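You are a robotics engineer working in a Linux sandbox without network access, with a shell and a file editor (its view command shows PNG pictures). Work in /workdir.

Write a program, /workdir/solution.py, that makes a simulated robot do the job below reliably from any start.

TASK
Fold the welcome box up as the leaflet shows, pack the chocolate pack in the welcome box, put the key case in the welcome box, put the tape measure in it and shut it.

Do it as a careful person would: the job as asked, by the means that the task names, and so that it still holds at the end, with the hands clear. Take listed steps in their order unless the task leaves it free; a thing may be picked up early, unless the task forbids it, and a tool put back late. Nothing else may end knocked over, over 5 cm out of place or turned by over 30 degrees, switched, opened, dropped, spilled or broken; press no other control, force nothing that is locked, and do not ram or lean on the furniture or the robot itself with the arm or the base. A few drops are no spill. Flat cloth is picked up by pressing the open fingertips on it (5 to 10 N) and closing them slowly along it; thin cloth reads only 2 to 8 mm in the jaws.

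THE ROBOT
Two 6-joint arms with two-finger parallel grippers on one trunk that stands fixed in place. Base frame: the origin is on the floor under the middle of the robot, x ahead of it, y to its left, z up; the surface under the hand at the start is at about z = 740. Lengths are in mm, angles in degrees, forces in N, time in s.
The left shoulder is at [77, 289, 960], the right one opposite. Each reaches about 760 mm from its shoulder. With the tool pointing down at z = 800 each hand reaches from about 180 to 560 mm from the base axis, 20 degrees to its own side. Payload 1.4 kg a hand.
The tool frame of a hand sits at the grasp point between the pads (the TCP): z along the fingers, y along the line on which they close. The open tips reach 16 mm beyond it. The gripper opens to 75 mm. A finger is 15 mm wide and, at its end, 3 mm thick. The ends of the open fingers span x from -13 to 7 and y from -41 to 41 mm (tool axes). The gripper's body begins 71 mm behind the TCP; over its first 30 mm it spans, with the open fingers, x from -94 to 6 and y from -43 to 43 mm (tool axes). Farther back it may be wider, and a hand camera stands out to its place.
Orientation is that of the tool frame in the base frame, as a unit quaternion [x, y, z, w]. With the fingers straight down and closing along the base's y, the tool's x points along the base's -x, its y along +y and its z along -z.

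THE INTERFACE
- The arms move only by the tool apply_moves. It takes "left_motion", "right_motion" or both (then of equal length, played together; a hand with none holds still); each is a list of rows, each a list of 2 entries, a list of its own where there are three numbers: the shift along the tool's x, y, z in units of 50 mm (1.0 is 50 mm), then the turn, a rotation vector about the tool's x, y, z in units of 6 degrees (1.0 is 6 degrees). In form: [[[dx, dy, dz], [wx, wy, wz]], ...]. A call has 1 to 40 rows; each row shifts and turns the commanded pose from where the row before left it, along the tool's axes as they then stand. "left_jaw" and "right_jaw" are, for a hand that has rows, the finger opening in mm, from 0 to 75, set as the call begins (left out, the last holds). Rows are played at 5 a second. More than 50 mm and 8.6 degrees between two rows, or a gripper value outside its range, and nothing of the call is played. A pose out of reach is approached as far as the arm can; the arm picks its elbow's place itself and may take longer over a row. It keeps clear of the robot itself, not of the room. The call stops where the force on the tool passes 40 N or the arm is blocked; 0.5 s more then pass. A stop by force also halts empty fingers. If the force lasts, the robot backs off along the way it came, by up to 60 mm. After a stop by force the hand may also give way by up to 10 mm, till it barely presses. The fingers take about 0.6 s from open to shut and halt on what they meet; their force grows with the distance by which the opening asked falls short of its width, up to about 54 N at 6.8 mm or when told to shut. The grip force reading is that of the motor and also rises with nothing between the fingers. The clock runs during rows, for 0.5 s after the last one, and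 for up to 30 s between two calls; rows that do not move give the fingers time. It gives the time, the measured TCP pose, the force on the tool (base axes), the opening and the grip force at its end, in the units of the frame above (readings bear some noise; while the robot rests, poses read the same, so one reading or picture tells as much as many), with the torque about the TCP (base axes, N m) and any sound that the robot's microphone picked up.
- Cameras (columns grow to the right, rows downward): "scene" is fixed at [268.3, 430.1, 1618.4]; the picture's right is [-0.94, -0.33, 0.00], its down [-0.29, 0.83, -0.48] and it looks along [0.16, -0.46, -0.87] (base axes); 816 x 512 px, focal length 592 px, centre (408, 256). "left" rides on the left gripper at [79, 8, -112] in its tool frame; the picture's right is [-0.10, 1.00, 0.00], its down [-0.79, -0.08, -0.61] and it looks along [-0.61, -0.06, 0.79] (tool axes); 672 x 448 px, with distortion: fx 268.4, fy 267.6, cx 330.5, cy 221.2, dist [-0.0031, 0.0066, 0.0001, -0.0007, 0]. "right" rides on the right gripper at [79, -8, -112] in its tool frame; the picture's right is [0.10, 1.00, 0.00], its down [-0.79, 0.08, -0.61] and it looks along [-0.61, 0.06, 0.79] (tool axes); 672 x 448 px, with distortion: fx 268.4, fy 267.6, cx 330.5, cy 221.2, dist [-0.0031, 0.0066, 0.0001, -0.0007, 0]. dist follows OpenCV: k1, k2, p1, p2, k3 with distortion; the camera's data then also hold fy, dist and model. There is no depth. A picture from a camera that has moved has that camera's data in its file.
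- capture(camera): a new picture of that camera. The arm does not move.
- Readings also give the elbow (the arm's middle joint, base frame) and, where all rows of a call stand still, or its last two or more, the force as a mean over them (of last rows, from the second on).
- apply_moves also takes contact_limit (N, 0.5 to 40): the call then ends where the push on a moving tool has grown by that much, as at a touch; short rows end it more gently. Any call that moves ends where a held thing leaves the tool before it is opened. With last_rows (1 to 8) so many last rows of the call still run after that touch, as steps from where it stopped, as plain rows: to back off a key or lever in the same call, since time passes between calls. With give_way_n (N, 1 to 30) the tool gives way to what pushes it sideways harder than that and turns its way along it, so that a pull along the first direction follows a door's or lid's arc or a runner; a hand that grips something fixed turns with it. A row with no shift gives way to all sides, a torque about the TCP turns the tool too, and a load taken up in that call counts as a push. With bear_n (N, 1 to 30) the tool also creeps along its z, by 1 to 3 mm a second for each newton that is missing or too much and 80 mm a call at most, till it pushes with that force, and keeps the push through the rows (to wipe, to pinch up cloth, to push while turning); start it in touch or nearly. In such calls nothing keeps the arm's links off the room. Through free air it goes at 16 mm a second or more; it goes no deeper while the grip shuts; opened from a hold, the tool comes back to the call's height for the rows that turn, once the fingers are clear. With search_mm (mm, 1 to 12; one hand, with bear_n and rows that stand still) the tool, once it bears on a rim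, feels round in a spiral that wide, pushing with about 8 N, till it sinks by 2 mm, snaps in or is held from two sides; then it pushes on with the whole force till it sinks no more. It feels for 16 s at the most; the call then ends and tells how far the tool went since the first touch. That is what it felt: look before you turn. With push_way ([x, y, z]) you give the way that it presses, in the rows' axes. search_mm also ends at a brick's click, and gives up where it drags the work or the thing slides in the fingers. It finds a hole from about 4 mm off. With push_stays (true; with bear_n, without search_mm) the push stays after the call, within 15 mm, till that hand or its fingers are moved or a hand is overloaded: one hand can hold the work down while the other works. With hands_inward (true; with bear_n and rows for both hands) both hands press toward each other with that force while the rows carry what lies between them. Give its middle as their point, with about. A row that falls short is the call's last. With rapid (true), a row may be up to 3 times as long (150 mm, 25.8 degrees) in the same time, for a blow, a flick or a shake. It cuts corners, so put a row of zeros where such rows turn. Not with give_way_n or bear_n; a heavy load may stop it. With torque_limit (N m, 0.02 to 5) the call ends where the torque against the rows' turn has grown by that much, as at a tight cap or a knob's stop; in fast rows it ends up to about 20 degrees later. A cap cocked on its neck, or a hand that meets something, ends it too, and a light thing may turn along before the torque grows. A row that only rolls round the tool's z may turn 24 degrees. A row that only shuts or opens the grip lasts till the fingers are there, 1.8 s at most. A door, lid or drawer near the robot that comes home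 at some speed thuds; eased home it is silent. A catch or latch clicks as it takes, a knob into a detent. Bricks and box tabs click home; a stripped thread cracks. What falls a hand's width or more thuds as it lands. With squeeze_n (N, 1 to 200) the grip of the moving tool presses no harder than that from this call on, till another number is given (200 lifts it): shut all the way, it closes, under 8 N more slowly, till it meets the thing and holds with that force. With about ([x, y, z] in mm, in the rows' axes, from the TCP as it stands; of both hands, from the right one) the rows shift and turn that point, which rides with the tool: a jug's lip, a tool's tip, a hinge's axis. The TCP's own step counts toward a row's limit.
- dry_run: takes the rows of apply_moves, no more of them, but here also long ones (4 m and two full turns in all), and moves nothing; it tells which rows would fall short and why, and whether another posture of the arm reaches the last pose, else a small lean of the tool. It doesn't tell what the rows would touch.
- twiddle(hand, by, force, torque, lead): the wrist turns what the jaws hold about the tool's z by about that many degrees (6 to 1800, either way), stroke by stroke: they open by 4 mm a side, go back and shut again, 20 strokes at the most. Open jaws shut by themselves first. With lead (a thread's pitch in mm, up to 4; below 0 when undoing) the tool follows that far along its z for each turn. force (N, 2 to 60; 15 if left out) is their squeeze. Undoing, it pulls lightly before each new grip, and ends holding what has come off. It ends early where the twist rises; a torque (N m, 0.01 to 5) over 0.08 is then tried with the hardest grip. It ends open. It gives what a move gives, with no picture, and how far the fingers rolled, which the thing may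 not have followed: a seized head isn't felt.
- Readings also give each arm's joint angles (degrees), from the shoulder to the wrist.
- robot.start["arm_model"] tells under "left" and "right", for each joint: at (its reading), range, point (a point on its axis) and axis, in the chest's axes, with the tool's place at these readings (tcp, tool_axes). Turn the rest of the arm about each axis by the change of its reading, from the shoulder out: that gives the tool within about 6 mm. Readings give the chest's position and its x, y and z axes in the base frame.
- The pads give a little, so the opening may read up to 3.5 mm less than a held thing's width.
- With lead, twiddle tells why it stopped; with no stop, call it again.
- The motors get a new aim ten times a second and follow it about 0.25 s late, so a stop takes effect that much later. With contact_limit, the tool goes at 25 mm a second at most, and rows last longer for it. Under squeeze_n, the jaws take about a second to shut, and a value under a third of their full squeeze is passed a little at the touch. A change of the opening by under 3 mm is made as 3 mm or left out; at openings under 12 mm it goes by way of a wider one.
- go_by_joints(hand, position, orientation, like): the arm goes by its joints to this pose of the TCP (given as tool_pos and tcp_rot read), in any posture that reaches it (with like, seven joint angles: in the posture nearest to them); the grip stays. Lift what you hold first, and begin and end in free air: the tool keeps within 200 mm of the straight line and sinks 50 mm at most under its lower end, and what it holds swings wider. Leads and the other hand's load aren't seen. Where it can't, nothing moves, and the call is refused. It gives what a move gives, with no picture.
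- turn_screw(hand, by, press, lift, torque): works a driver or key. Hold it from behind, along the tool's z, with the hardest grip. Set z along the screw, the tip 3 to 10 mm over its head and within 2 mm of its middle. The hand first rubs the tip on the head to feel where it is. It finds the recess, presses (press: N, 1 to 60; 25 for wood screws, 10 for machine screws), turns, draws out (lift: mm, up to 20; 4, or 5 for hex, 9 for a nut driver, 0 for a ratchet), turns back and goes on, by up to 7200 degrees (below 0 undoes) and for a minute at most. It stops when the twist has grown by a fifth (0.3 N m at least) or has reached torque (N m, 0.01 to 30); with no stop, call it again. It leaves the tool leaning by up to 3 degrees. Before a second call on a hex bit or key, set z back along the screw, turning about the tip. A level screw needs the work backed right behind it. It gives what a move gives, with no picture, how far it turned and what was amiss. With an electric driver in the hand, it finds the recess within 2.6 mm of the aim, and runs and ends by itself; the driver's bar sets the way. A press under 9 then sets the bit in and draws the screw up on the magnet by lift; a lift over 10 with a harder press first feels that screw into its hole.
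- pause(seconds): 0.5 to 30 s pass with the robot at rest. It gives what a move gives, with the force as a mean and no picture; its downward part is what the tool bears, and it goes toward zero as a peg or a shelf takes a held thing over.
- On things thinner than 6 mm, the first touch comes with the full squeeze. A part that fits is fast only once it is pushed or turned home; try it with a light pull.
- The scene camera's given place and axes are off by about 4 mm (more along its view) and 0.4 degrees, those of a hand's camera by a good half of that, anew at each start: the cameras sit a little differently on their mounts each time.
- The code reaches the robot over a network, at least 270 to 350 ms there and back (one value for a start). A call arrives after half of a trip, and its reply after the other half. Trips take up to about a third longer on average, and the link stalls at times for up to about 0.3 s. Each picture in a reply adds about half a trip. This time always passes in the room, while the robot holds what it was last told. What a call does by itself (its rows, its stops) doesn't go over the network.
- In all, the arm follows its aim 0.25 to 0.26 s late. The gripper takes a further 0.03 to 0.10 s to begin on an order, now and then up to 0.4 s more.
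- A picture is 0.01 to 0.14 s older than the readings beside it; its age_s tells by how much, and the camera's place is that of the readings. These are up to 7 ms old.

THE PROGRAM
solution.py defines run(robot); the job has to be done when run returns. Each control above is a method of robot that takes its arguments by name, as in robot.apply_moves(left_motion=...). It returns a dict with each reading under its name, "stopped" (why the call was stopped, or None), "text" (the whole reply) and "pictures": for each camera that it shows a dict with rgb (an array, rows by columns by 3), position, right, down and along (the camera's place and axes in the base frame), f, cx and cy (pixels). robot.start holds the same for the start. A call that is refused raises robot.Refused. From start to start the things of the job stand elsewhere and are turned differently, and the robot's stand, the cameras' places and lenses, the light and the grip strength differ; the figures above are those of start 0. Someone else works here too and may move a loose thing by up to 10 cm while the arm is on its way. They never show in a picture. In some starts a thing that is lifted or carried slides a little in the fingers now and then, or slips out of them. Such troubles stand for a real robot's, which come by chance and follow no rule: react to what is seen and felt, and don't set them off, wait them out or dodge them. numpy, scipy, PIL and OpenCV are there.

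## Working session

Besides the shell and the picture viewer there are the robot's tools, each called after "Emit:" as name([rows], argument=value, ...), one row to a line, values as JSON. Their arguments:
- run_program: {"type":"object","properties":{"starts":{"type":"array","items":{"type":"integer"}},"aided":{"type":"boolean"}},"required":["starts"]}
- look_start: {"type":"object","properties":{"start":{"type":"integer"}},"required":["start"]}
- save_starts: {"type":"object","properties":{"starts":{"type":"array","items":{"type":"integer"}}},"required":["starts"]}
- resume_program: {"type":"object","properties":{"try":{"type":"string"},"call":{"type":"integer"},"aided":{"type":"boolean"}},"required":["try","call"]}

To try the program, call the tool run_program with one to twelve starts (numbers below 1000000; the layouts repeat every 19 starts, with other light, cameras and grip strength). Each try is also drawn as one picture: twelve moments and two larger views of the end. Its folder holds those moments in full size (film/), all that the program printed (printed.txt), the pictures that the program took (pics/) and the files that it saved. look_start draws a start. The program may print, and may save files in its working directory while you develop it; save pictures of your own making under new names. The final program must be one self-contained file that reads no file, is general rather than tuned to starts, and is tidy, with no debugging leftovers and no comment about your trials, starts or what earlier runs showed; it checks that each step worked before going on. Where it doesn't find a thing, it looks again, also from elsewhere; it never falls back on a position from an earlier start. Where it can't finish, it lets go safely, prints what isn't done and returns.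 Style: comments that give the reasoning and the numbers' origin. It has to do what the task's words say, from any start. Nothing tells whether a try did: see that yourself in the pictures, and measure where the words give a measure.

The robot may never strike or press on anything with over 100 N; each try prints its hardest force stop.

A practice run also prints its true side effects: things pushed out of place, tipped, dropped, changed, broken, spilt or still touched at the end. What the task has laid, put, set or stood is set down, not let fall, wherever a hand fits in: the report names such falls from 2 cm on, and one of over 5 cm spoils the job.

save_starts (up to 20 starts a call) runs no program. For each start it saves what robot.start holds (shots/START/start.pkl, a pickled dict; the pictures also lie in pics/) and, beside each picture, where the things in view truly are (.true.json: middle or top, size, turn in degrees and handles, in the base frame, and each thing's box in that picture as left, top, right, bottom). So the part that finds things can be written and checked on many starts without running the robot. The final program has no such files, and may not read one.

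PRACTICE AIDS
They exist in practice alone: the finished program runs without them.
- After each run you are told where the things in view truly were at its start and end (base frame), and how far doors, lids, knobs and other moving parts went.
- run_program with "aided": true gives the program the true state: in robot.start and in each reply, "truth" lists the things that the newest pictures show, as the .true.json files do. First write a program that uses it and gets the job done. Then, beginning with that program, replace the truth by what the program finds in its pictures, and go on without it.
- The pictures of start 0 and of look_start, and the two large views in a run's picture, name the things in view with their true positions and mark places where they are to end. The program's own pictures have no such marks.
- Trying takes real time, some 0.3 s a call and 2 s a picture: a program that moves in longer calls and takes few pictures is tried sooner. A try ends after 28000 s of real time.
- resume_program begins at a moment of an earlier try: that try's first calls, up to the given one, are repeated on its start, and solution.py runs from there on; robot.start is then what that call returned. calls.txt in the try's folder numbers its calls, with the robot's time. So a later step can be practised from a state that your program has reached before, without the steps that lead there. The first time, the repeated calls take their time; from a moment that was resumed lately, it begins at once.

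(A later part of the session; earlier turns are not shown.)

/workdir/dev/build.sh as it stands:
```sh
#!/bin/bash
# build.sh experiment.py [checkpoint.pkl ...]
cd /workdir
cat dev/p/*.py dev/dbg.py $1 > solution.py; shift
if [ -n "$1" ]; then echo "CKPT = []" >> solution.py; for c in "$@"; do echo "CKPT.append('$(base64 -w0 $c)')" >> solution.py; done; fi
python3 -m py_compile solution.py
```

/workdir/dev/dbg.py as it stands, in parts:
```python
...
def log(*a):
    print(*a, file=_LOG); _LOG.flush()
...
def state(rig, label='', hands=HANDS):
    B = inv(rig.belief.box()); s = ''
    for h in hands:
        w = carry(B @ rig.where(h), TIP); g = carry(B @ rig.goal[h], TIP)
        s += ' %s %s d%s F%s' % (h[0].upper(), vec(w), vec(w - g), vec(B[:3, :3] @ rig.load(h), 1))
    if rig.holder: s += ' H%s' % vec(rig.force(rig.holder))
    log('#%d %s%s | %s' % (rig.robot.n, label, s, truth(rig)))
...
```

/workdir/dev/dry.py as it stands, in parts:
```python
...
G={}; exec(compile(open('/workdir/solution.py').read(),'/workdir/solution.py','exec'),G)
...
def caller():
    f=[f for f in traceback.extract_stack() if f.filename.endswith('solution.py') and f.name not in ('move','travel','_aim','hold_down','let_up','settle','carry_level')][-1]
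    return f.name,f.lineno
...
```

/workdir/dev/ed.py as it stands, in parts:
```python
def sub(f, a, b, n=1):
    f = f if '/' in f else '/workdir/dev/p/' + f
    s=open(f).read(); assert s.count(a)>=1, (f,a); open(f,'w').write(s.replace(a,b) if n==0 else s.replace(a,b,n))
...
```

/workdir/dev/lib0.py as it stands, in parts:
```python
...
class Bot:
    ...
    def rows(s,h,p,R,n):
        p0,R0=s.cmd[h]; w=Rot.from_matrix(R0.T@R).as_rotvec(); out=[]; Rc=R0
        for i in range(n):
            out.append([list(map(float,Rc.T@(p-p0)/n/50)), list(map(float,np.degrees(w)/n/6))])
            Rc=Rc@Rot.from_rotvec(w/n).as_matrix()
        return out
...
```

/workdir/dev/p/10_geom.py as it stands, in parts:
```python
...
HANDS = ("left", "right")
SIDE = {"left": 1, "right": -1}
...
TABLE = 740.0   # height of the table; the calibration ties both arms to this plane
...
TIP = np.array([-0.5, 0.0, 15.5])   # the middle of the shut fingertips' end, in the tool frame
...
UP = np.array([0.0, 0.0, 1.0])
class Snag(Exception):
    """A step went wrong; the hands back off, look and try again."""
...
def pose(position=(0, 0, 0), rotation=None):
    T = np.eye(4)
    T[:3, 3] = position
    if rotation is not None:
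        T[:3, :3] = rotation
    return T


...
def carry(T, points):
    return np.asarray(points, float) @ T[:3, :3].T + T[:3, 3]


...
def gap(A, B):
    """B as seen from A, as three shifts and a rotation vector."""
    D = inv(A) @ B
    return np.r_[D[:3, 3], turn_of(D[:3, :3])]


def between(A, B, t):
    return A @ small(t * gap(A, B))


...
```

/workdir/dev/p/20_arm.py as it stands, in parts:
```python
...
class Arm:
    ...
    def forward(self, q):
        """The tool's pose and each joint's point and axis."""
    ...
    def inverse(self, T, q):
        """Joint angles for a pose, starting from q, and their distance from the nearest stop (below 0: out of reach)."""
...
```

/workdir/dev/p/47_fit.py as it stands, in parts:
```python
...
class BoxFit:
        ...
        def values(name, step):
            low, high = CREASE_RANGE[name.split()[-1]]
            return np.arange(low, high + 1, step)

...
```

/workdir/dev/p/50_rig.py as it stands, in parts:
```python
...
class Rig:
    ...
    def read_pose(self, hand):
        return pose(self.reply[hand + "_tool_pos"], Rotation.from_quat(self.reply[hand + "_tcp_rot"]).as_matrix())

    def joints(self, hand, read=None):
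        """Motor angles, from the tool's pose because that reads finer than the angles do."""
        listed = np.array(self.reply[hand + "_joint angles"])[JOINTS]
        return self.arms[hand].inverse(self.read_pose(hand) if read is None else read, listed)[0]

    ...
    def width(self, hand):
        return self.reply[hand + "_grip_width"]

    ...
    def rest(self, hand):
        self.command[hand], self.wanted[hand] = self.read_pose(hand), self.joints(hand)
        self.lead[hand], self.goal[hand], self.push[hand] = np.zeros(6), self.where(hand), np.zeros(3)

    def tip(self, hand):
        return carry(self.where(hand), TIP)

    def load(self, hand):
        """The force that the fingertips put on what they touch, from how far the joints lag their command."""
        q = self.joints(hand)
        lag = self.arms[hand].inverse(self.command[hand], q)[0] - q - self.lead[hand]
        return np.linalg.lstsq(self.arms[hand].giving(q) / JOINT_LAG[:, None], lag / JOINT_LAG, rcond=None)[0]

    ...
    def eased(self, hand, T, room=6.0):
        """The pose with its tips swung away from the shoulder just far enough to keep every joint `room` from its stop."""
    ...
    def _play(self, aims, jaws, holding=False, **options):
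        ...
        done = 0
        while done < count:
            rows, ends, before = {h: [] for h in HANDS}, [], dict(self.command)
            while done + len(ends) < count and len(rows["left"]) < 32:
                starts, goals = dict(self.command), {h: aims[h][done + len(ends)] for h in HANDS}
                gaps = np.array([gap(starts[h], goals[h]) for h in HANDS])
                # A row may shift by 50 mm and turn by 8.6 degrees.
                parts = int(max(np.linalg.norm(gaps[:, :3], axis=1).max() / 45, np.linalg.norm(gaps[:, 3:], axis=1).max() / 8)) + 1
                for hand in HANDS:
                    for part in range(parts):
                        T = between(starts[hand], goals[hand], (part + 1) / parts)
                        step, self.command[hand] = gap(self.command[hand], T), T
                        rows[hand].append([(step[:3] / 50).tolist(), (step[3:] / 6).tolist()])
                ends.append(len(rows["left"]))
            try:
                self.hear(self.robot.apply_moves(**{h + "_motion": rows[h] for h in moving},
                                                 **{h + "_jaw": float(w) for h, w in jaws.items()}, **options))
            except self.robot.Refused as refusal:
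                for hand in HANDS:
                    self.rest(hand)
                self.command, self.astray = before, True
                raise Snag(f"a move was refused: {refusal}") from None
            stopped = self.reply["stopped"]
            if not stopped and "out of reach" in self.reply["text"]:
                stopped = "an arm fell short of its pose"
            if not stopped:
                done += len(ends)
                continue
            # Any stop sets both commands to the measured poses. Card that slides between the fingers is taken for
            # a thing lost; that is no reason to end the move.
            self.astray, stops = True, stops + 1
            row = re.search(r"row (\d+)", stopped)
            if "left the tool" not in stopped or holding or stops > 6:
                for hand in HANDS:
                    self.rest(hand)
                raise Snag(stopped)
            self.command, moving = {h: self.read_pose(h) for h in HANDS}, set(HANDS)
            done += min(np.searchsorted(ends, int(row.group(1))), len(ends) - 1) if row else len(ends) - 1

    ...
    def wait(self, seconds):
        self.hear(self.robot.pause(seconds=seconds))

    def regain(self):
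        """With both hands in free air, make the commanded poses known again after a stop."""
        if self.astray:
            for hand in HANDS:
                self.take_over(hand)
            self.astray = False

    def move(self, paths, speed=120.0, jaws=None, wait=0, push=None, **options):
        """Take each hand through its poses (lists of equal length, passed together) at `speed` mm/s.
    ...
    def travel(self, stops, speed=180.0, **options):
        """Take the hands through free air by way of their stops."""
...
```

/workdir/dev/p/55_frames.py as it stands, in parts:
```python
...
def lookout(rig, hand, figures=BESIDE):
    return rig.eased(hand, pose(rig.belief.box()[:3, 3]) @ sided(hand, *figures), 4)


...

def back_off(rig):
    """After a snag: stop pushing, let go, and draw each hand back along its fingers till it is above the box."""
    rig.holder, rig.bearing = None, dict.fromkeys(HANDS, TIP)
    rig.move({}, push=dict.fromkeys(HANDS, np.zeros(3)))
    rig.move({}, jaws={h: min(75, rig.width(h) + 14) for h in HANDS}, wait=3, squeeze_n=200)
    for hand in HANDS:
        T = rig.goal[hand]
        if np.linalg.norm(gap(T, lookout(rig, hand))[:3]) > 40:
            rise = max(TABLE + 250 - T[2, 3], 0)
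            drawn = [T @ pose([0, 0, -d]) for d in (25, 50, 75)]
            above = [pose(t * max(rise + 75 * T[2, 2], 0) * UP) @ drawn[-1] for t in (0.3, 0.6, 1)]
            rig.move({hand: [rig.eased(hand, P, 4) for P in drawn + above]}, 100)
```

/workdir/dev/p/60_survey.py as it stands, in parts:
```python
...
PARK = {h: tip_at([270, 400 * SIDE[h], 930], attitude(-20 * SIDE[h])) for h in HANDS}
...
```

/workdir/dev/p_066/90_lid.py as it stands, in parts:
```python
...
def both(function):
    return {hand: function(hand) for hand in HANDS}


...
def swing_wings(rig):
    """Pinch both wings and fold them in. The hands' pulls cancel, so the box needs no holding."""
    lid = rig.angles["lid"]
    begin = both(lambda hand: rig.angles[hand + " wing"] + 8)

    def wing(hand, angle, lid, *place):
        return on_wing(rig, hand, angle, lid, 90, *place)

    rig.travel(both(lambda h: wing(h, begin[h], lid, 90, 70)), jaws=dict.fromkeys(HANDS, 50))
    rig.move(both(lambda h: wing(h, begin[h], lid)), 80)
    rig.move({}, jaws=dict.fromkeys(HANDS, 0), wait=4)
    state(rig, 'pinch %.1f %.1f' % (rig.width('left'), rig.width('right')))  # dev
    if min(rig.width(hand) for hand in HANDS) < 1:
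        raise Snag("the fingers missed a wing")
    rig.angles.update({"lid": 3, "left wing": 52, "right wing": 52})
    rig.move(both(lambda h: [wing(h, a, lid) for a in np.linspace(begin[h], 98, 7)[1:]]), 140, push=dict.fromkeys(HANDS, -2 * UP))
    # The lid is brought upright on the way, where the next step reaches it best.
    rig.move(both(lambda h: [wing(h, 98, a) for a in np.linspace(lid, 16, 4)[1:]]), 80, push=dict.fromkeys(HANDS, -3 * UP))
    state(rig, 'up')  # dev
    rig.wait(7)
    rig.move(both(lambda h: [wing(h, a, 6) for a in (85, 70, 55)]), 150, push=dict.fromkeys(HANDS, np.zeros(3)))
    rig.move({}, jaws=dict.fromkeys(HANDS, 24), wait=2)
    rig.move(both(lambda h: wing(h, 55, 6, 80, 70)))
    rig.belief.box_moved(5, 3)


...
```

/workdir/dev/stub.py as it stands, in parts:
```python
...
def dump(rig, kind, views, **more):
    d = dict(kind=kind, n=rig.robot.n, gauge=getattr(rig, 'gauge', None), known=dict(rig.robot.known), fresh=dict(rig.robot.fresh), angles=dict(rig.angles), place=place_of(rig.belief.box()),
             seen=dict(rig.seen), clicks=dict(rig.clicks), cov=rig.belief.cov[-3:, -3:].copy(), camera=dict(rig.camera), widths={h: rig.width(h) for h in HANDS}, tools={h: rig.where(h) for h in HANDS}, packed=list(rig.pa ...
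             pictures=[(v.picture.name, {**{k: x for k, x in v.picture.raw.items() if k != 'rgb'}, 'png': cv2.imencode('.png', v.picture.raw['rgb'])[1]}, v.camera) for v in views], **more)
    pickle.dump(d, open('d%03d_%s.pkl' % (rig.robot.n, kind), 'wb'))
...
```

```bash
cd /workdir; sed -n '/folding the wings/,$p' runs/071_start0/log.txt | cut -c1-420; tail -25 runs/071_start0/calls.txt | cut -c1-200
```

```text
>> folding the wings in
#438 pinch 2.2 2.2 L (68,109,114) d(-2,-3,0) F(0.9,-0.3,-1.6) R (69,-110,116) d(2,2,1) F(0.1,0.0,-0.8) | lid=-17 Lbe=90 Lo=90 Lt=90 Li=89 Lw=23 Rbe=90 Ro=90 Rt=91 Ri=88 Rw=23 box 426,1,743 y-2 t1
   #440 ['right hand out of reach, approached as far as the arm can: row 1 (row 1: the arm would meet the other arm; short by 6.0 mm and 4.0 degrees)']
SNAG an arm fell short of its pose
   #444 ['right hand out of reach, approached as far as the arm can: row 9 (row 9: the arm would meet the other arm; short by 12.0 mm and 0.0 degrees)']
SNAG AGAIN an arm fell short of its pose
   #448 ['right hand out of reach, approached as far as the arm can: row 4 (row 4: the arm would meet the other arm; short by 5.0 mm and 0.0 degrees)']
SNAG AGAIN an arm fell short of its pose
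   #451 STOPPED stopped in row 1 (left hand): the arm was blocked (arm near the other arm); the commanded pose is now the measured one [0.2, 0.4, -0.1] [0.0, 0.1, 0.8]
   #451 ['left hand out of reach, approached as far as the arm can: row 1 (row 1: the arm would meet the other arm; short by 14.0 mm and 1.0 degrees)']
SNAG AGAIN stopped in row 1 (left hand): the arm was blocked (arm near the other arm); the commanded pose is now the measured one
GAVE UP GiveUp('getting the hands clear')
end F=89 B=90 lid=-15 tuck=-1 Lt=90 Lw=51 Rbe=90 Ro=90 Rt=91 Ri=88 Rw=53 box 420,5,741 y-2 t0 t 961.6
427 918.2 s apply_moves
428 919.2 s apply_moves
429 920.3 s apply_moves
430 921.8 s apply_moves
431 923.6 s apply_moves
432 925.1 s apply_moves
433 928.6 s apply_moves
434 929.0 s capture
435 929.5 s capture
436 932.2 s apply_moves
437 934.1 s apply_moves
438 936.4 s apply_moves
439 940.7 s apply_moves
440 941.8 s apply_moves
441 942.9 s apply_moves
442 944.8 s apply_moves
443 947.6 s apply_moves
444 950.3 s apply_moves
445 951.4 s apply_moves
446 953.3 s apply_moves
447 956.0 s apply_moves
448 957.7 s apply_moves
449 958.7 s apply_moves
450 960.6 s apply_moves
451 961.6 s apply_moves
```

View /workdir/runs/071_start0/film.png

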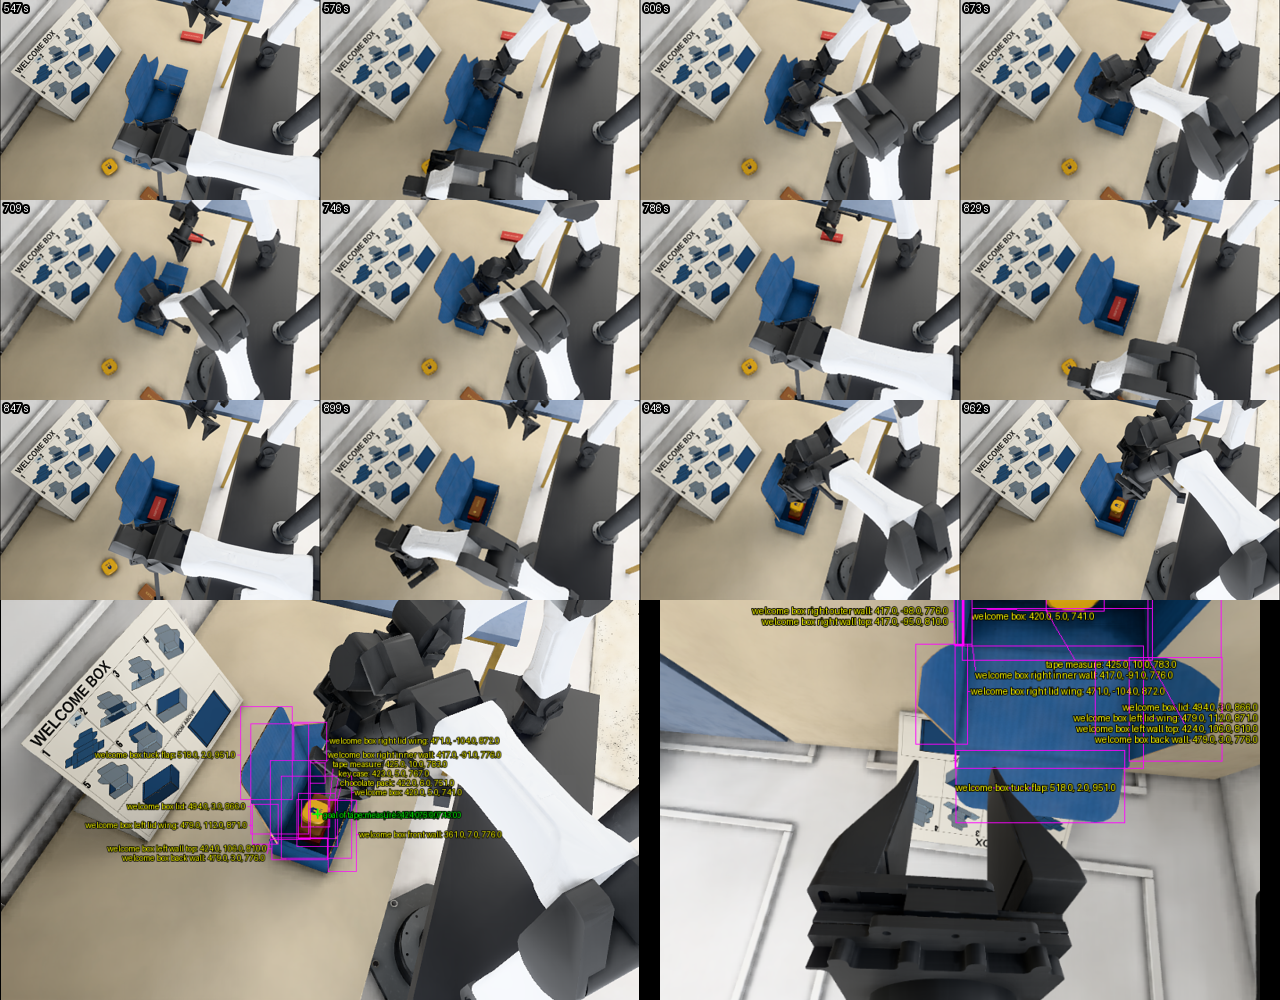

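```bash
cd /workdir; cat dev/dry.py; sed -n 1,40p dev/clear.py
```

```text
"""Run the job against a perfect fake robot: checks reach, code errors and (with -c) the clearance of free moves."""
import sys, os, pickle, json, glob, numpy as np, traceback
sys.path.insert(0,'/workdir/dev'); os.chdir('/tmp')
G={}; exec(compile(open('/workdir/solution.py').read(),'/workdir/solution.py','exec'),G)
import clear
Rig=G['Rig']; CHECK=[a[3:].split(',') for a in sys.argv if a.startswith('-c=')]
class R:
    class Refused(Exception): pass
low={}; hits={}
def caller():
    f=[f for f in traceback.extract_stack() if f.filename.endswith('solution.py') and f.name not in ('move','travel','_aim','hold_down','let_up','settle','carry_level')][-1]
    return f.name,f.lineno
def send(self,rows,jaws,holding=False,**options):
    self.robot.n+=1; self.reply=dict(self.reply)
    for h in jaws: self.reply[h+'_grip_width']=jaws[h] if jaws[h] else (49.5 if 'squeeze_n' in options else 2.0)
    if CHECK and caller()[0] in CHECK[0]:
        B=self.belief.box()
        for h in rows:
            if np.linalg.norm(self.push[h])>0: continue
            for T in rows[h][::2]+rows[h][-1:]:
                w=self.reply[h+'_grip_width']
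                for (a,b),d in clear.clearance(h,G['inv'](B)@T,self.angles,0 if w<3 else round(w),8,B).items():
                    if a!='joints': k=hits.setdefault((*caller(),h[0]),{}); k[a,b]=min(d,k.get((a,b),99))
        n=max(len(r) for r in rows.values())
        for i in list(range(0,n,3))+[n-1]:
            P={h:G['inv'](B)@(rows[h][i] if h in rows else self.command[h]) for h in G['HANDS']}
            if np.linalg.norm(P['left'][:3,3]-P['right'][:3,3])<330:
                d=clear.hand_gap(P['left'],P['right'],self.reply['left_grip_width'],self.reply['right_grip_width'],B)
                if d<50: k=hits.setdefault((*caller(),'-'),{}); k['hands','gap']=min(d,k.get(('hands','gap'),99))
    for h in rows:
        T=self.arms[h].forward(self.wanted[h])[0]
        self.reply[h+'_tool_pos']=T[:3,3]; self.reply[h+'_tcp_rot']=G['Rotation'].from_matrix(T[:3,:3]).as_quat()
        q=np.zeros(7); q[G['JOINTS']]=self.wanted[h]; self.reply[h+'_joint angles']=q
        self.command[h]=rows[h][-1]
    if caller()[0]=='lock_side': self.clicks[self.rolling]+=1
Rig._play=send; Rig.wait=lambda s,t:None; Rig.take_over=Rig.rest
row=Rig._aim
def _row(self,hand,q):
    a=self.arms[hand]; c=q+self.lead[hand]+a.giving(q)@self.push[hand]; m=np.minimum(c-a.limits[:,0],a.limits[:,1]-c)
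    if m.min()<2.5: k=(*caller(),hand[0],int(m.argmin())); low[k]=min(round(float(m.min()),1),low.get(k,9))
    return row(self,hand,q)
Rig._aim=_row; Rig.view=lambda s,c:None; Rig.firmer=lambda s,h:s.push[h]
for k in ('snap','state','mark','gauge','inspected','log'): G[k]=lambda *a,**k:None
class Fit:
    share=1; cov=np.eye(3)
    def __init__(s,rig,views): s.state=rig.belief.mean[-3:].copy(); s.a=dict(rig.angles); s.n=len(views)
    def follow(s): return s.n>=(6 if '-all' in sys.argv else 2)
    def search(s,e): s.share=0.65
    def angles(s,x): return s.a
G['expected_box']=lambda rig,views:(Fit(rig,views),None)
rake=G['rake']
def _rake(rig,name,place,to): rake(rig,name,place,to); rig.items[name]=np.r_[to,place[2]]; print('  raked',name,place,to)
G['rake']=_rake
aside=G['set_aside']
def _aside(rig,name,room):
    p=rig.items[name]; aside(rig,name,room); h='left' if p[1]>rig.belief.box()[1,3] else 'right'; T=rig.goal[h]
    rig.items[name]=np.r_[G['carry'](T,G['TIP'])[:2],np.degrees(np.arctan2(-T[0,1],T[1,1]))]; print('  aside',name,p,rig.items[name])
G['set_aside']=_aside
def back(rig): 
    e=sys.exc_info()[1]; print('  SNAG',e,[(f.name,f.lineno) for f in traceback.extract_tb(e.__traceback__) if f.name not in('move','achieve','<lambda>')]); raise G['GiveUp']()
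G['back_off']=back; G['print']=lambda *a:None
for n in [int(a) for a in sys.argv[1:] if a[0]!='-']:
    R.start=pickle.load(open('/workdir/shots/%d/start.pkl'%n,'rb')); seen={}
    for f in sorted(glob.glob('/workdir/shots/%d/pics/*.true.json'%n)):
        for t in json.load(open(f))['things']: seen.setdefault(t['name'],t)
    def survey(rig):
        b=seen['welcome box']; rig.belief.mean[-3:]=[*b['centre'][:2],b['yaw']+90]; rig.move(dict(G['PARK']))
    G['survey']=survey
    def note(rig,view,least):
        for k in G['ITEMS']:
            if k not in rig.packed: rig.items.setdefault(k,np.array([*seen[k]['centre'][:2],seen[k]['yaw']]))
        note.n+=1
        return set(G['ITEMS']) if least!=0.62 or '-all' not in sys.argv or note.n%14==0 else set()
    note.n=0; G['note_items']=note; G['shows_inside']=lambda *a:1; G['known']=lambda *a:None
    print(n)
    try: G['job'](Rig(G['Counting'](R())))
    except (G['GiveUp'],G['Snag']) as e: print('  GIVEUP',e,[(f.name,f.lineno) for f in traceback.extract_tb(e.__traceback__)][2:])
print('tight joints:',low)
for k,v in hits.items(): clear.show(k,v)
"""Offline clearance between a hand and the box's panels."""
import numpy as np, glob, pickle, cv2
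_g={}
exec("".join(open(f).read() for f in sorted(glob.glob("/workdir/dev/p/[1-5]*.py"))),_g); globals().update(_g)
def _box(x0,x1,y0,y1,z0,z1,s=5):
    g=np.stack(np.meshgrid(*[np.linspace(a,b,max(2,int((b-a)/s)+1)) for a,b in ((x0,x1),(y0,y1),(z0,z1))],indexing='ij'),-1)
    m=np.ones(g.shape[:3],bool); m[1:-1,1:-1,1:-1]=False
    return g[m]
def _cyl(c,axis,r,h):
    axis=unit(axis); a=unit(np.cross(axis,[0.3,0.5,0.7])); b=np.cross(axis,a)
    return np.array([np.array(c)+axis*t+rr*(a*cosd(k)+b*sind(k)) for t in np.linspace(-h/2,h/2,int(h/7)+2) for k in range(0,360,12) for rr in ((r,r*.66,r*.33) if abs(t)==h/2 else (r,))])
def hand_points(hand,opening=0):
    P={'tip':[],'finger':[]}
    for d in np.arange(0,80,3.):
        th=np.interp(d,[0,26,62,80],[3,7.8,23,25]); x0=-6-d*0.727
        for s in (1,-1):
            pts=[[x,s*(opening/2+y),15.3-d] for x in np.linspace(x0,5,int((5-x0)/4)+2) for y in (0,th)]+[[x,s*(opening/2+y),15.3-d] for x in (x0,5) for y in np.linspace(0,th,int(th/4)+2)]
            P['tip' if d<14 else 'finger']+=pts
    w=max(43,opening/2+25)
    P['plate']=_box(-94,6,-w,w,-101,-65)
    P['motor']=_cyl([-44,0,-150],[0,0,1],34,100)
    c=np.array([90,8*SIDE[hand],-124.])
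    P['camera']=c+_box(-14,14,-14,14,-14,14)
    P['stalk']=np.vstack([_cyl((c+[-20,0,-140])/2*[1,0,1]+[0,c[1],0],c*[1,0,1]-[-20,0,-140],6,100)])
    return {k:np.array(v,float) for k,v in P.items()}
def _poly_dist(p,line):
    a=np.array([l[:2] for l in line],float); b=np.roll(a,-1,0); e=b-a
    t=np.clip(((p[:,None]-a)*e).sum(2)/(e*e).sum(1),0,1)
    d=np.linalg.norm(p[:,None]-a-t[...,None]*e,axis=2).min(1)
    cross=((a[:,1]>p[:,None,1])!=(b[:,1]>p[:,None,1]))&(p[:,None,0]<a[:,0]+(p[:,None,1]-a[:,1])*e[:,0]/(e[:,1]+1e-12))
    return np.where(cross.sum(1)%2==1,0,d)
_H={}
_st=pickle.load(open('/workdir/shots/2/start.pkl','rb'))
ARMS={h:Arm(_st['arm_model'][h],pose(_st['chest position'])) for h in HANDS}
BOX=pose([400,0,TABLE])
def arm_points(hand,T,box=None):
    box=BOX if box is None else box; a=ARMS[hand]; W=box@T
    q=np.array([np.degrees(np.arctan2(W[1,3]-300*SIDE[hand],W[0,3]-60))*-1*0+a.zero[0],*a.zero[1:]])
    for t in (0.25,0.5,0.75,1): q,room=a.inverse(between(a.tool,W,t),q)
    F,p,ax=a.forward(q); B=inv(box)
```

```bash
cd /workdir; python3 - <<'EOF'
s=open('dev/dry.py').read()
s=s.replace("""    for h in rows:
        T=self.arms[h].forward(self.wanted[h])[0]""","""    if '-gap' in sys.argv:
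        n=max(len(r) for r in rows.values()); q={h:self.joints(h) for h in G['HANDS']}
        for i in range(n):
            P={h:(rows[h][i] if h in rows else self.command[h]) for h in G['HANDS']}
            for h in q: q[h]=self.arms[h].inverse(P[h],q[h])[0]
            d=arms_gap(self,q)
            if d<gaps.get(caller(),(90,))[0]: gaps[caller()]=(d,P,dict(q))
    for h in rows:
        T=self.arms[h].forward(self.wanted[h])[0]""",1)
s=s.replace("def send(self","""gaps={}
def balls(arm,h,q):
    T,p,ax=arm.forward(q); c=lambda *x:G['carry'](T,x); out=[]
    for a,b,r in ((p[2],p[3],45),(p[3],p[4],42),(p[4],p[5],42),(p[5],c(-44,0,-110),42),(c(-70,0,-85),c(-20,0,-85),45),(c(-20,0,-60),c(0,0,8),15),(c(0,0,-135),c(88,0,-122),18)):
        out+=[[*(a+t*(b-a)),r] for t in np.linspace(0,1,int(np.linalg.norm(b-a)/15)+2)]
    return np.array(out)
def arms_gap(rig,q):
    a,b=(balls(rig.arms[h],h,q[h]) for h in G['HANDS'])
    return (np.linalg.norm(a[:,None,:3]-b[:,:3],axis=2)-a[:,None,3]-b[:,3]).min()
def send(self""",1)
s+="""
if gaps:
    top=sorted(gaps.items(),key=lambda k:k[1][0])[:24]; print([(k,round(v[0])) for k,v in top]); pickle.dump(top,open('/tmp/gaps.pkl','wb'))
"""
open('dev/dry.py','w').write(s)
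EOF
dev/build.sh dev/stub.py; time python3 dev/dry.py 0 1 -gap 2>&1 | tail -8 | cut -c1-1500
```

```text
0
  aside chocolate pack [ 398. -338.  -22.] [ 396.  -448.     6.2]
  aside key case [ 340.  260. -136.] [308.  360.  -16.4]
  aside tape measure [578. 116.  88.] [508.  296.  -30.5]
1
  aside key case [566. 205.  32.] [492. 424. -14.]
tight joints: {}
[(('overbend', 1439), 14), (('overbend', 1447), 17), (('swing_wings', 2004), 18), (('swing_wings', 2006), 21), (('overbend', 1442), 24), (('shut_lid', 2104), 30), (('shut_lid', 2098), 40), (('fold_ears', 1541), 46), (('open_lid', 1985), 47), (('open_lid', 1977), 50), (('open_lid', 1978), 52), (('open_lid', 1984), 56), (('fold_ears', 1545), 61), (('swing_wings', 2009), 63), (('fold_side', 1650), 63), (('crease_tuck', 2056), 66), (('shut_lid', 2107), 67), (('lock_side', 1665), 70), (('crease_tuck', 2059), 71), (('fold_front', 1506), 72), (('lock_side', 1668), 72), (('roll_side', 1625), 73), (('swing_blank', 1268), 73), (('shut_lid', 2097), 73)]
real	0m17.764s
user	0m17.126s
sys	0m0.145s
```

```bash
cd /workdir; python3 - <<'EOF'
import pickle,base64
top=pickle.load(open('/tmp/gaps.pkl','rb'))
data=[(k,round(float(v[0])),{h:v[1][h].tolist() for h in v[1]}) for k,v in top]
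open('dev/e32.py','w').write('PROBES = '+repr(data)+'''
def rows_of(poses):
    return [[(g[:3] / 50).tolist(), (g[3:] / 6).tolist()] for g in (gap(a, b) for a, b in zip(poses, poses[1:]))]
def job(rig):
    rig.astray = True; rig.regain()
    for key, d, P in PROBES:
        rows = {}; shifts = np.arange(-40, 81, 5)
        for h in HANDS:
            T = np.array(P[h]); out = pose([0, SIDE[h] * 90, 0]) @ T
            way = [rig.command[h]] + rig.way(h, out) + [pose([0, -SIDE[h] * s / 2, 0]) @ T for s in shifts]
            rows[h + '_motion'] = rows_of(way)
        t = rig.robot._r.dry_run(**rows)['text']
        m = re.findall(r'row (\\d+): the arm would meet the other arm', t)
        log(key, 'model', d, 'first', [int(shifts[int(x) - 7]) if int(x) > 6 else 'r' + x for x in m][:3], t[:260].replace('\\n', ' ') if key == PROBES[0][0] or not m and 'short' in t else '')
    T = rig.goal['left']; was = rig.read_pose('left'); step = T[:3, :3].T @ [0, -40, 0]
    r = rig.robot.apply_moves(left_motion=[[(step / 50).tolist(), [0, 0, 0]]] * 11); log(r['stopped'], r['left_tool_pos'], was[:3, 3])
    r = rig.robot.apply_moves(left_motion=[[(-step / 50).tolist(), [0, 0, 0]]] * 6); log(r['stopped'], r['left_tool_pos'], was[:3, 3] + [0, -200, 0])
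''')
EOF
cat dev/stub.py dev/e32.py > /tmp/e.py; dev/build.sh /tmp/e.py runs/071_start0/ck_435.pkl
```

```text
(no output)
```

Emit:
resume_program(try="071_start0", call=435, aided=true)

```text
start 0: the program ran to its end; ended at 945 s after 28 calls; force stops 0; side effects: none; picture: runs/072_start0/film.png
truly, at the start (base frame, mm): welcome box middle [377.0, -37.0, 741.0], turned -113.0 degrees; chocolate pack middle [398.0, -338.0, 748.0], turned -22.0 degrees; welcome box inside top [381.0, -38.0, 743.0], turned -113.0 degrees; key case middle [340.0, 260.0, 748.0], turned -136.0 degrees; tape measure middle [578.0, 116.0, 748.0], turned 88.0 degrees; welcome box right outer wall middle [324.0, -164.0, 741.0], turned to -0.0 degrees (shut 90.0, open 0.0); welcome box right front ear middle [243.0, -117.0, 741.0], turned to -0.0 degrees (shut 90.0, open 0.0); welcome box right wall top middle [309.0, -199.0, 741.0], turned to 0.0 degrees (shut 90.0, open 0.0); welcome box right inner wall middle [294.0, -233.0, 741.0], turned to 0.0 degrees (shut 90.0, open 0.0); welcome box left front ear middle [341.0, 116.0, 741.0], turned to -0.0 degrees (shut 90.0, open 0.0); welcome box right back ear middle [413.0, -189.0, 741.0], turned to 0.0 degrees (shut 90.0, open 0.0); welcome box front wall middle [291.0, 0.0, 741.0], turned to 0.0 degrees (shut 90.0, open 0.0); welcome box back wall middle [464.0, -73.0, 741.0], turned to -0.0 degrees (shut 90.0, open 0.0); welcome box left outer wall middle [431.0, 90.0, 741.0], turned to -0.0 degrees (shut 90.0, open 0.0); welcome box left wall top middle [445.0, 125.0, 741.0], turned to 0.0 degrees (shut 90.0, open 0.0); welcome box left inner wall middle [460.0, 160.0, 741.0], turned to 0.0 degrees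 (shut 90.0, open 0.0)
truly, at the end (base frame, mm): welcome box middle [426.0, 1.0, 741.0], turned -91.0 degrees; chocolate pack middle [429.0, 2.0, 751.0], turned 89.0 degrees; welcome box inside top [430.0, 1.0, 743.0], turned -91.0 degrees; key case middle [429.0, 6.0, 767.0], turned 92.0 degrees; tape measure middle [432.0, 4.0, 783.0], turned -92.0 degrees; welcome box left wall top middle [428.0, 101.0, 810.0], turned to 90.4 degrees (shut 90.0, open 0.0); welcome box tuck flap middle [534.0, -1.0, 948.0], turned to -1.4 degrees (shut 90.0, open 0.0); welcome box left lid wing middle [507.0, 117.0, 865.0], turned to 1.1 degrees (shut 90.0, open 0.0); welcome box lid middle [505.0, 0.0, 865.0], turned to -18.3 degrees (shut 90.0, open 0.0); welcome box left front ear middle [395.0, 102.0, 775.0], turned to 89.5 degrees (shut 90.0, open 0.0); welcome box front wall middle [367.0, 2.0, 776.0], turned to 89.4 degrees (shut 90.0, open 0.0); welcome box left inner wall middle [428.0, 97.0, 776.0], turned to 89.0 degrees (shut 90.0, open 0.0); welcome box left outer wall middle [428.0, 105.0, 776.0], turned to 89.6 degrees (shut 90.0, open 0.0); welcome box right lid wing middle [499.0, -118.0, 866.0], turned to 10.2 degrees (shut 90.0, open 0.0); welcome box left back ear middle [461.0, 101.0, 775.0], turned to 89.5 degrees (shut 90.0, open 0.0); welcome box right wall top middle [425.0, -99.0, 810.0], turned to 91.4 degrees (shut 90.0, open 0.0)
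truly, parts that move: welcome box right outer wall turns from 90 (shut) to 0 (open) degrees: -0 at the start, -0 to 90.4 on the way, 89.6 at the end; welcome box right front ear turns from 90 (shut) to 0 (open) degrees: -0 at the start, -0 to 90 on the way, 89.5 at the end; welcome box right wall top turns from 90 (shut) to 0 (open) degrees: 0 at the start, 0 to 99.7 on the way, 91.4 at the end; welcome box right inner wall turns from 90 (shut) to 0 (open) degrees: 0 at the start, -6.6 to 99.2 on the way, 88 at the end; welcome box left front ear turns from 90 (shut) to 0 (open) degrees: -0 at the start, -0 to 90 on the way, 89.5 at the end; welcome box right back ear turns from 90 (shut) to 0 (open) degrees: 0 at the start, 0 to 90 on the way, 89.5 at the end; welcome box front wall turns from 90 (shut) to 0 (open) degrees: 0 at the start, 0 to 89.4 on the way, 89.4 at the end; welcome box back wall turns from 90 (shut) to 0 (open) degrees: -0 at the start, -0 to 89.3 on the way, 89.3 at the end
```

```bash
cd /workdir; cut -c1-330 runs/072*/log.txt
```

```text
('overbend', 1439) model 14 first [] every row is in reach
('overbend', 1447) model 17 first [] 
('swing_wings', 2004) model 18 first [] 
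('swing_wings', 2006) model 21 first [] 
('overbend', 1442) model 24 first [] 
('shut_lid', 2104) model 30 first [] 
('shut_lid', 2098) model 40 first [] 
('fold_ears', 1541) model 46 first [] 
('open_lid', 1985) model 47 first [] 
('open_lid', 1977) model 50 first [] 
('open_lid', 1978) model 52 first [] 
('open_lid', 1984) model 56 first [] 
('fold_ears', 1545) model 61 first [] 
('swing_wings', 2009) model 63 first [] 
('fold_side', 1650) model 63 first [] 
('crease_tuck', 2056) model 66 first [] 
('shut_lid', 2107) model 67 first [] 
('lock_side', 1665) model 70 first [] 
('crease_tuck', 2059) model 71 first [] 
('fold_front', 1506) model 72 first [] 
('lock_side', 1668) model 72 first [] 
('roll_side', 1625) model 73 first [] 
('swing_blank', 1268) model 73 first [] 
('shut_lid', 2097) model 73 first [] 
None [358.5, -169.4, 981.0] [ 356.2  250.2 1003.9]
None [350.2, 51.8, 997.1] [ 356.2   50.2 1003.9]
end F=89 lid=-18 tuck=-1 Lfe=90 Lbe=90 Lo=90 Lt=90 Li=89 Lw=1 Rt=91 Rw=10 box 426,1,741 y-1 t0 t 930.5
```

```bash
cd /workdir; python3 - <<'EOF'
s=open('dev/e32.py').read()
s=s[:s.index('def job')]+'''
def job(rig):
    rig.move(dict(PARK), jaws=dict.fromkeys(HANDS, 10))
    for key, d, P in [PROBES[i] for i in (0, 2, 4, 5, 6, 7, 8, 12, 14, 15, 17, 20, 22)]:
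        T = {h: pose([0, 0, 35]) @ np.array(P[h]) for h in HANDS}; shifts = np.arange(-40, 71, 5)
        try:
            rig.travel({h: rig.eased(h, pose([0, SIDE[h] * 90, 60]) @ T[h]) for h in HANDS})
            rows = {h: [rig.command[h]] + [between(rig.command[h], pose([0, SIDE[h] * 20, 0]) @ T[h], t) for t in np.linspace(0, 1, 6)[1:-1]] + [pose([0, -SIDE[h] * s / 2, 0]) @ T[h] for s in shifts] for h in HANDS}
            r = rig.robot._r.apply_moves(**{h + '_motion': rows_of(rows[h]) for h in HANDS}); t = r['text']
            m = sorted(int(x) for x in re.findall(r'row (\\d+): the arm would meet the other arm', t))
            log(key, 'model', d, 'first', [int(shifts[x - 5]) if x > 4 else 'r%d' % x for x in m][:3], r['stopped'])
            rig.reply = r
            back = {h + '_motion': [[(rig.read_pose(h)[:3, :3].T @ [0, SIDE[h] * 0.6, 0.3]).tolist(), [0, 0, 0]]] * 5 for h in HANDS}
            rig.reply = rig.robot._r.apply_moves(**back)
        except Exception as e: log(key, repr(e))
        rig.astray = True; rig.regain()
'''
open('dev/e32.py','w').write(s)
EOF
cat dev/stub.py dev/e32.py > /tmp/e.py; dev/build.sh /tmp/e.py
```

```text
(no output)
```

Emit:
run_program(starts=[0], aided=true)

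```text
start 0: the program ran to its end; ended at 183 s after 68 calls; force stops 0; side effects: none; picture: runs/073_start0/film.png
truly, at the start (base frame, mm): welcome box middle [377.0, -37.0, 741.0], turned -113.0 degrees; chocolate pack middle [398.0, -338.0, 748.0], turned -22.0 degrees; welcome box inside top [381.0, -38.0, 743.0], turned -113.0 degrees; key case middle [340.0, 260.0, 748.0], turned -136.0 degrees; tape measure middle [578.0, 116.0, 748.0], turned 88.0 degrees; welcome box right outer wall middle [324.0, -164.0, 741.0], turned to -0.0 degrees (shut 90.0, open 0.0); welcome box right front ear middle [243.0, -117.0, 741.0], turned to -0.0 degrees (shut 90.0, open 0.0); welcome box right wall top middle [309.0, -199.0, 741.0], turned to 0.0 degrees (shut 90.0, open 0.0); welcome box right inner wall middle [294.0, -233.0, 741.0], turned to 0.0 degrees (shut 90.0, open 0.0); welcome box left front ear middle [341.0, 116.0, 741.0], turned to -0.0 degrees (shut 90.0, open 0.0); welcome box right back ear middle [413.0, -189.0, 741.0], turned to 0.0 degrees (shut 90.0, open 0.0); welcome box front wall middle [291.0, 0.0, 741.0], turned to 0.0 degrees (shut 90.0, open 0.0); welcome box back wall middle [464.0, -73.0, 741.0], turned to -0.0 degrees (shut 90.0, open 0.0); welcome box left outer wall middle [431.0, 90.0, 741.0], turned to -0.0 degrees (shut 90.0, open 0.0); welcome box left wall top middle [445.0, 125.0, 741.0], turned to 0.0 degrees (shut 90.0, open 0.0); welcome box left inner wall middle [460.0, 160.0, 741.0], turned to 0.0 degrees (shut 90.0, open 0.0)
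truly, at the end (base frame, mm): welcome box middle [393.0, 6.0, 741.0], turned -118.0 degrees; chocolate pack middle [401.0, -340.0, 748.0], turned -22.0 degrees; welcome box inside top [396.0, 4.0, 743.0], turned -118.0 degrees; key case middle [340.0, 260.0, 748.0], turned -136.0 degrees; tape measure middle [578.0, 116.0, 748.0], turned 88.0 degrees; welcome box right lid wing middle [501.0, -186.0, 742.0], turned to 0.0 degrees (shut 90.0, open 0.0); welcome box lid middle [556.0, -82.0, 741.0], turned to 0.0 degrees (shut 90.0, open 0.0); welcome box tuck flap middle [634.0, -123.0, 741.0], turned to 0.0 degrees (shut 90.0, open 0.0); welcome box right back ear middle [415.0, -149.0, 742.0], turned to 0.0 degrees (shut 90.0, open 0.0); welcome box left front ear middle [371.0, 161.0, 742.0], turned to 0.0 degrees (shut 90.0, open 0.0); welcome box back wall middle [475.0, -38.0, 741.0], turned to -0.0 degrees (shut 90.0, open 0.0); welcome box front wall middle [311.0, 50.0, 742.0], turned to 0.0 degrees (shut 90.0, open 0.0); welcome box right outer wall middle [328.0, -116.0, 742.0], turned to 0.0 degrees (shut 90.0, open 0.0); welcome box left lid wing middle [612.0, 22.0, 742.0], turned to 0.0 degrees (shut 90.0, open 0.0); welcome box right wall top middle [310.0, -149.0, 742.0], turned to 0.0 degrees (shut 90.0, open 0.0); welcome box left outer wall middle [458.0, 127.0, 742.0], turned to 0.0 degrees (shut 90.0, open 0.0)
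truly, parts that move: welcome box right outer wall turns from 90 (shut) to 0 (open) degrees: -0 at the start, -0 to -0 on the way, 0 at the end; welcome box right front ear turns from 90 (shut) to 0 (open) degrees: -0 at the start, -0 to -0 on the way, 0 at the end; welcome box right wall top turns from 90 (shut) to 0 (open) degrees: 0 at the start, 0 to 0 on the way, 0 at the end; welcome box right inner wall turns from 90 (shut) to 0 (open) degrees: 0 at the start, 0 to 0 on the way, 0 at the end; welcome box left front ear turns from 90 (shut) to 0 (open) degrees: -0 at the start, -0 to -0 on the way, 0 at the end; welcome box right back ear turns from 90 (shut) to 0 (open) degrees: 0 at the start, 0 to 0 on the way, 0 at the end; welcome box front wall turns from 90 (shut) to 0 (open) degrees: 0 at the start, 0 to 0 on the way, 0 at the end; welcome box back wall turns from 90 (shut) to 0 (open) degrees: -0 at the start, -0 to -0 on the way, -0 at the end
```

```bash
cd /workdir; cut -c1-200 runs/073*/log.txt
```

```text
('overbend', 1439) model 14 first [] stopped in row 20 (left hand): the arm was blocked (hand on something outside); the commanded pose is now the measured one
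('swing_wings', 2004) model 18 first [] stopped in row 14 (left hand): the arm was blocked (arm near the other arm); the commanded pose is now the measured one
('overbend', 1442) model 24 first [] stopped in row 22 (left hand): the arm was blocked (hand on something outside); the commanded pose is now the measured one
('shut_lid', 2104) model 30 first [] None
('shut_lid', 2098) model 40 first [] None
('fold_ears', 1541) model 46 first [] None
('open_lid', 1985) model 47 first [] stopped in row 23 (left hand): the arm was blocked (arm near the other arm); the commanded pose is now the measured one
('fold_ears', 1545) model 61 first [] None
('fold_side', 1650) model 63 first [] stopped in row 23 (left hand): the arm was blocked (arm near the other arm); the commanded pose is now the measured one
('crease_tuck', 2056) model 66 first [] None
('lock_side', 1665) model 70 first [] stopped in row 27 (left hand): the arm was blocked (arm near the other arm); the commanded pose is now the measured one
('lock_side', 1668) model 72 first [] stopped in row 27 (left hand): the arm was blocked (arm near the other arm); the commanded pose is now the measured one
('swing_blank', 1268) model 73 first [] None
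end  box 393,6,741 y-28 t0 t 182.5
```

```bash
cd /workdir; cat > /tmp/ed1.py <<'EOF'
import sys; sys.path.insert(0, 'dev')
from ed import *
sub('dev/p/50_rig.py', '''            if not stopped and "out of reach" in self.reply["text"]:
                stopped = "an arm fell short of its pose"
            if not stopped:
''', '''            if not stopped:
                # An arm that falls short of a pose keeps its command. Its soft joints make up for a few millimetres.
                if max(map(float, re.findall(r"short by ([\\d.]+) mm", self.reply["text"])), default=0) > 12:
                    self.halt(dict(self.command))
                    raise Snag("an arm fell short of its pose")
''')
sub('dev/p/50_rig.py', '''                for hand in HANDS:
                    self.rest(hand)
                self.command, self.astray = before, True
''', '''                self.halt(before)
''')
sub('dev/p/50_rig.py', '''                for hand in HANDS:
                    self.rest(hand)
                raise Snag(stopped)
''', '''                self.halt({})
                raise Snag(stopped)
''')
sub('dev/p/50_rig.py', '''    def tip(self, hand):
''', '''    def halt(self, commands):
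        """Give up both hands' goals. `commands` are those that the robot still holds."""
        for hand in HANDS:
            self.rest(hand)
        self.command.update(commands)

    def tip(self, hand):
''')
s = open('dev/p/55_frames.py').read()
s = s[:s.index('def back_off')] + '''def back_off(rig):
    """After a snag: stop pushing, let go, and draw each hand back along its fingers and up; the upper one goes first."""
    rig.holder, rig.bearing = None, dict.fromkeys(HANDS, TIP)
    rig.move({}, push=dict.fromkeys(HANDS, np.zeros(3)))
    rig.move({}, jaws={h: min(75, rig.width(h) + 14) for h in HANDS}, wait=3, squeeze_n=200)
    for hand in sorted(HANDS, key=lambda h: -carry(rig.goal[h], [0, 0, -150])[2]):
        T = rig.goal[hand]
        if np.linalg.norm(gap(T, lookout(rig, hand))[:3]) > 40:
            rise = max(TABLE + 250 - T[2, 3], 0)
            drawn = [T @ pose([0, 0, -d]) for d in (25, 50, 75)]
            above = [pose(t * max(rise + 75 * T[2, 2], 0) * UP) @ drawn[-1] for t in (0.3, 0.6, 1)]
            rig.move({hand: [rig.eased(hand, P, 4) for P in drawn + above]}, 100)
            rig.travel({hand: lookout(rig, hand)})
'''
open('dev/p/55_frames.py', 'w').write(s)
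between('dev/p/90_lid.py', '''    rig.move(both(lambda h: [wing(h, a, lid) for a in np.linspace(begin[h], 98, 7)[1:]])''', '''    rig.move({}, jaws=dict.fromkeys(HANDS, 24), wait=2)''', '''    rig.move(both(lambda h: [wing(h, a, lid) for a in np.linspace(begin[h], 70, 5)[1:]]), 140, push=dict.fromkeys(HANDS, -2 * UP))
    # The lid is brought upright on the way, where the next step reaches it best.
    rig.move(both(lambda h: [wing(h, 70, a) for a in np.linspace(lid, 16, 4)[1:]]), 80, push=dict.fromkeys(HANDS, -3 * UP))
    for hand in HANDS:      # one at a time, or the wrists would meet
        rig.move({hand: [wing(hand, a, 16) for a in (80, 90, 100)]}, 120)
        state(rig, 'up')  # dev
        rig.wait(7)
        rig.move({hand: [wing(hand, a, 16) for a in (85, 70)]}, 140)
    rig.move(both(lambda h: wing(h, 55, 6)), 100, push=dict.fromkeys(HANDS, np.zeros(3)))
''')
EOF
cat dev/ed.py; python3 /tmp/ed1.py; grep -n "def swing_wings" -A32 dev/p/90_lid.py | tail -18; dev/build.sh dev/stub.py runs/071_start0/ck_435.pkl runs/066_start8/ck_342.pkl
```

```text
def sub(f, a, b, n=1):
    f = f if '/' in f else '/workdir/dev/p/' + f
    s=open(f).read(); assert s.count(a)>=1, (f,a); open(f,'w').write(s.replace(a,b) if n==0 else s.replace(a,b,n))
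def between(f, a, b, new):
    f = f if '/' in f else '/workdir/dev/p/' + f
    s=open(f).read(); i=s.index(a); j=s.index(b,i) if b else len(s); open(f,'w').write(s[:i]+new+s[j:])
51-    rig.move(both(lambda h: [wing(h, a, lid) for a in np.linspace(begin[h], 70, 5)[1:]]), 140, push=dict.fromkeys(HANDS, -2 * UP))
52-    # The lid is brought upright on the way, where the next step reaches it best.
53-    rig.move(both(lambda h: [wing(h, 70, a) for a in np.linspace(lid, 16, 4)[1:]]), 80, push=dict.fromkeys(HANDS, -3 * UP))
54-    for hand in HANDS:      # one at a time, or the wrists would meet
55-        rig.move({hand: [wing(hand, a, 16) for a in (80, 90, 100)]}, 120)
56-        state(rig, 'up')  # dev
57-        rig.wait(7)
58-        rig.move({hand: [wing(hand, a, 16) for a in (85, 70)]}, 140)
59-    rig.move(both(lambda h: wing(h, 55, 6)), 100, push=dict.fromkeys(HANDS, np.zeros(3)))
60-    rig.move({}, jaws=dict.fromkeys(HANDS, 24), wait=2)
61-    rig.move(both(lambda h: wing(h, 55, 6, 80, 70)))
62-    rig.belief.box_moved(5, 3)
63-
64-
65-def clamp_wings(rig):
66-    """Squeeze each wing almost flat against the lid between the jaws, so that it then stands square."""
67-    lid = rig.angles["lid"]
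68-
```

Emit:
resume_program(try="071_start0", call=435, aided=true)

```text
start 0: the program ran to its end; ended at 1088 s after 63 calls; force stops 0; side effects: none; picture: runs/074_start0/film.png
truly, at the start (base frame, mm): welcome box middle [377.0, -37.0, 741.0], turned -113.0 degrees; chocolate pack middle [398.0, -338.0, 748.0], turned -22.0 degrees; welcome box inside top [381.0, -38.0, 743.0], turned -113.0 degrees; key case middle [340.0, 260.0, 748.0], turned -136.0 degrees; tape measure middle [578.0, 116.0, 748.0], turned 88.0 degrees; welcome box right outer wall middle [324.0, -164.0, 741.0], turned to -0.0 degrees (shut 90.0, open 0.0); welcome box right front ear middle [243.0, -117.0, 741.0], turned to -0.0 degrees (shut 90.0, open 0.0); welcome box right wall top middle [309.0, -199.0, 741.0], turned to 0.0 degrees (shut 90.0, open 0.0); welcome box right inner wall middle [294.0, -233.0, 741.0], turned to 0.0 degrees (shut 90.0, open 0.0); welcome box left front ear middle [341.0, 116.0, 741.0], turned to -0.0 degrees (shut 90.0, open 0.0); welcome box right back ear middle [413.0, -189.0, 741.0], turned to 0.0 degrees (shut 90.0, open 0.0); welcome box front wall middle [291.0, 0.0, 741.0], turned to 0.0 degrees (shut 90.0, open 0.0); welcome box back wall middle [464.0, -73.0, 741.0], turned to -0.0 degrees (shut 90.0, open 0.0); welcome box left outer wall middle [431.0, 90.0, 741.0], turned to -0.0 degrees (shut 90.0, open 0.0); welcome box left wall top middle [445.0, 125.0, 741.0], turned to 0.0 degrees (shut 90.0, open 0.0); welcome box left inner wall middle [460.0, 160.0, 741.0], turned to 0.0 degrees (shut 90.0, open 0.0)
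truly, at the end (base frame, mm): welcome box middle [414.0, -1.0, 741.0], turned -96.0 degrees; chocolate pack middle [419.0, 0.0, 751.0], turned 83.0 degrees; key case middle [420.0, 4.0, 767.0], turned 87.0 degrees; tape measure middle [423.0, 2.0, 783.0], turned -98.0 degrees; welcome box right lid wing middle [402.0, -93.0, 830.0], turned to 88.3 degrees (shut 90.0, open 0.0); welcome box left lid wing middle [423.0, 92.0, 830.0], turned to 88.3 degrees (shut 90.0, open 0.0); welcome box right wall top middle [403.0, -100.0, 810.0], turned to 91.3 degrees (shut 90.0, open 0.0); welcome box left wall top middle [426.0, 99.0, 811.0], turned to 90.3 degrees (shut 90.0, open 0.0); welcome box right outer wall middle [403.0, -104.0, 776.0], turned to 89.6 degrees (shut 90.0, open 0.0); welcome box tuck flap middle [363.0, 5.0, 870.0], turned to 78.3 degrees (shut 90.0, open 0.0); welcome box left outer wall middle [426.0, 102.0, 776.0], turned to 89.6 degrees (shut 90.0, open 0.0); welcome box left inner wall middle [425.0, 95.0, 777.0], turned to 89.1 degrees (shut 90.0, open 0.0); welcome box lid middle [430.0, -3.0, 849.0], turned to 46.5 degrees (shut 90.0, open 0.0); welcome box front wall middle [355.0, 6.0, 776.0], turned to 89.3 degrees (shut 90.0, open 0.0); welcome box back wall middle [472.0, -7.0, 776.0], turned to 91.0 degrees (shut 90.0, open 0.0)
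truly, parts that move: welcome box right outer wall turns from 90 (shut) to 0 (open) degrees: -0 at the start, -0 to 89.6 on the way, 89.6 at the end; welcome box right front ear turns from 90 (shut) to 0 (open) degrees: -0 at the start, -0 to 89.5 on the way, 89.5 at the end; welcome box right wall top turns from 90 (shut) to 0 (open) degrees: 0 at the start, 0 to 91.4 on the way, 91.3 at the end; welcome box right inner wall turns from 90 (shut) to 0 (open) degrees: 0 at the start, 0 to 88.1 on the way, 88.1 at the end; welcome box left front ear turns from 90 (shut) to 0 (open) degrees: -0 at the start, -0 to -0 on the way, -0 at the end; welcome box right back ear turns from 90 (shut) to 0 (open) degrees: 0 at the start, 0 to 89.5 on the way, 89.5 at the end; welcome box front wall turns from 90 (shut) to 0 (open) degrees: 0 at the start, 0 to 89.8 on the way, 89.3 at the end; welcome box back wall turns from 90 (shut) to 0 (open) degrees: -0 at the start, -0 to 91.1 on the way, 91 at the end
gave up shutting the lid
```

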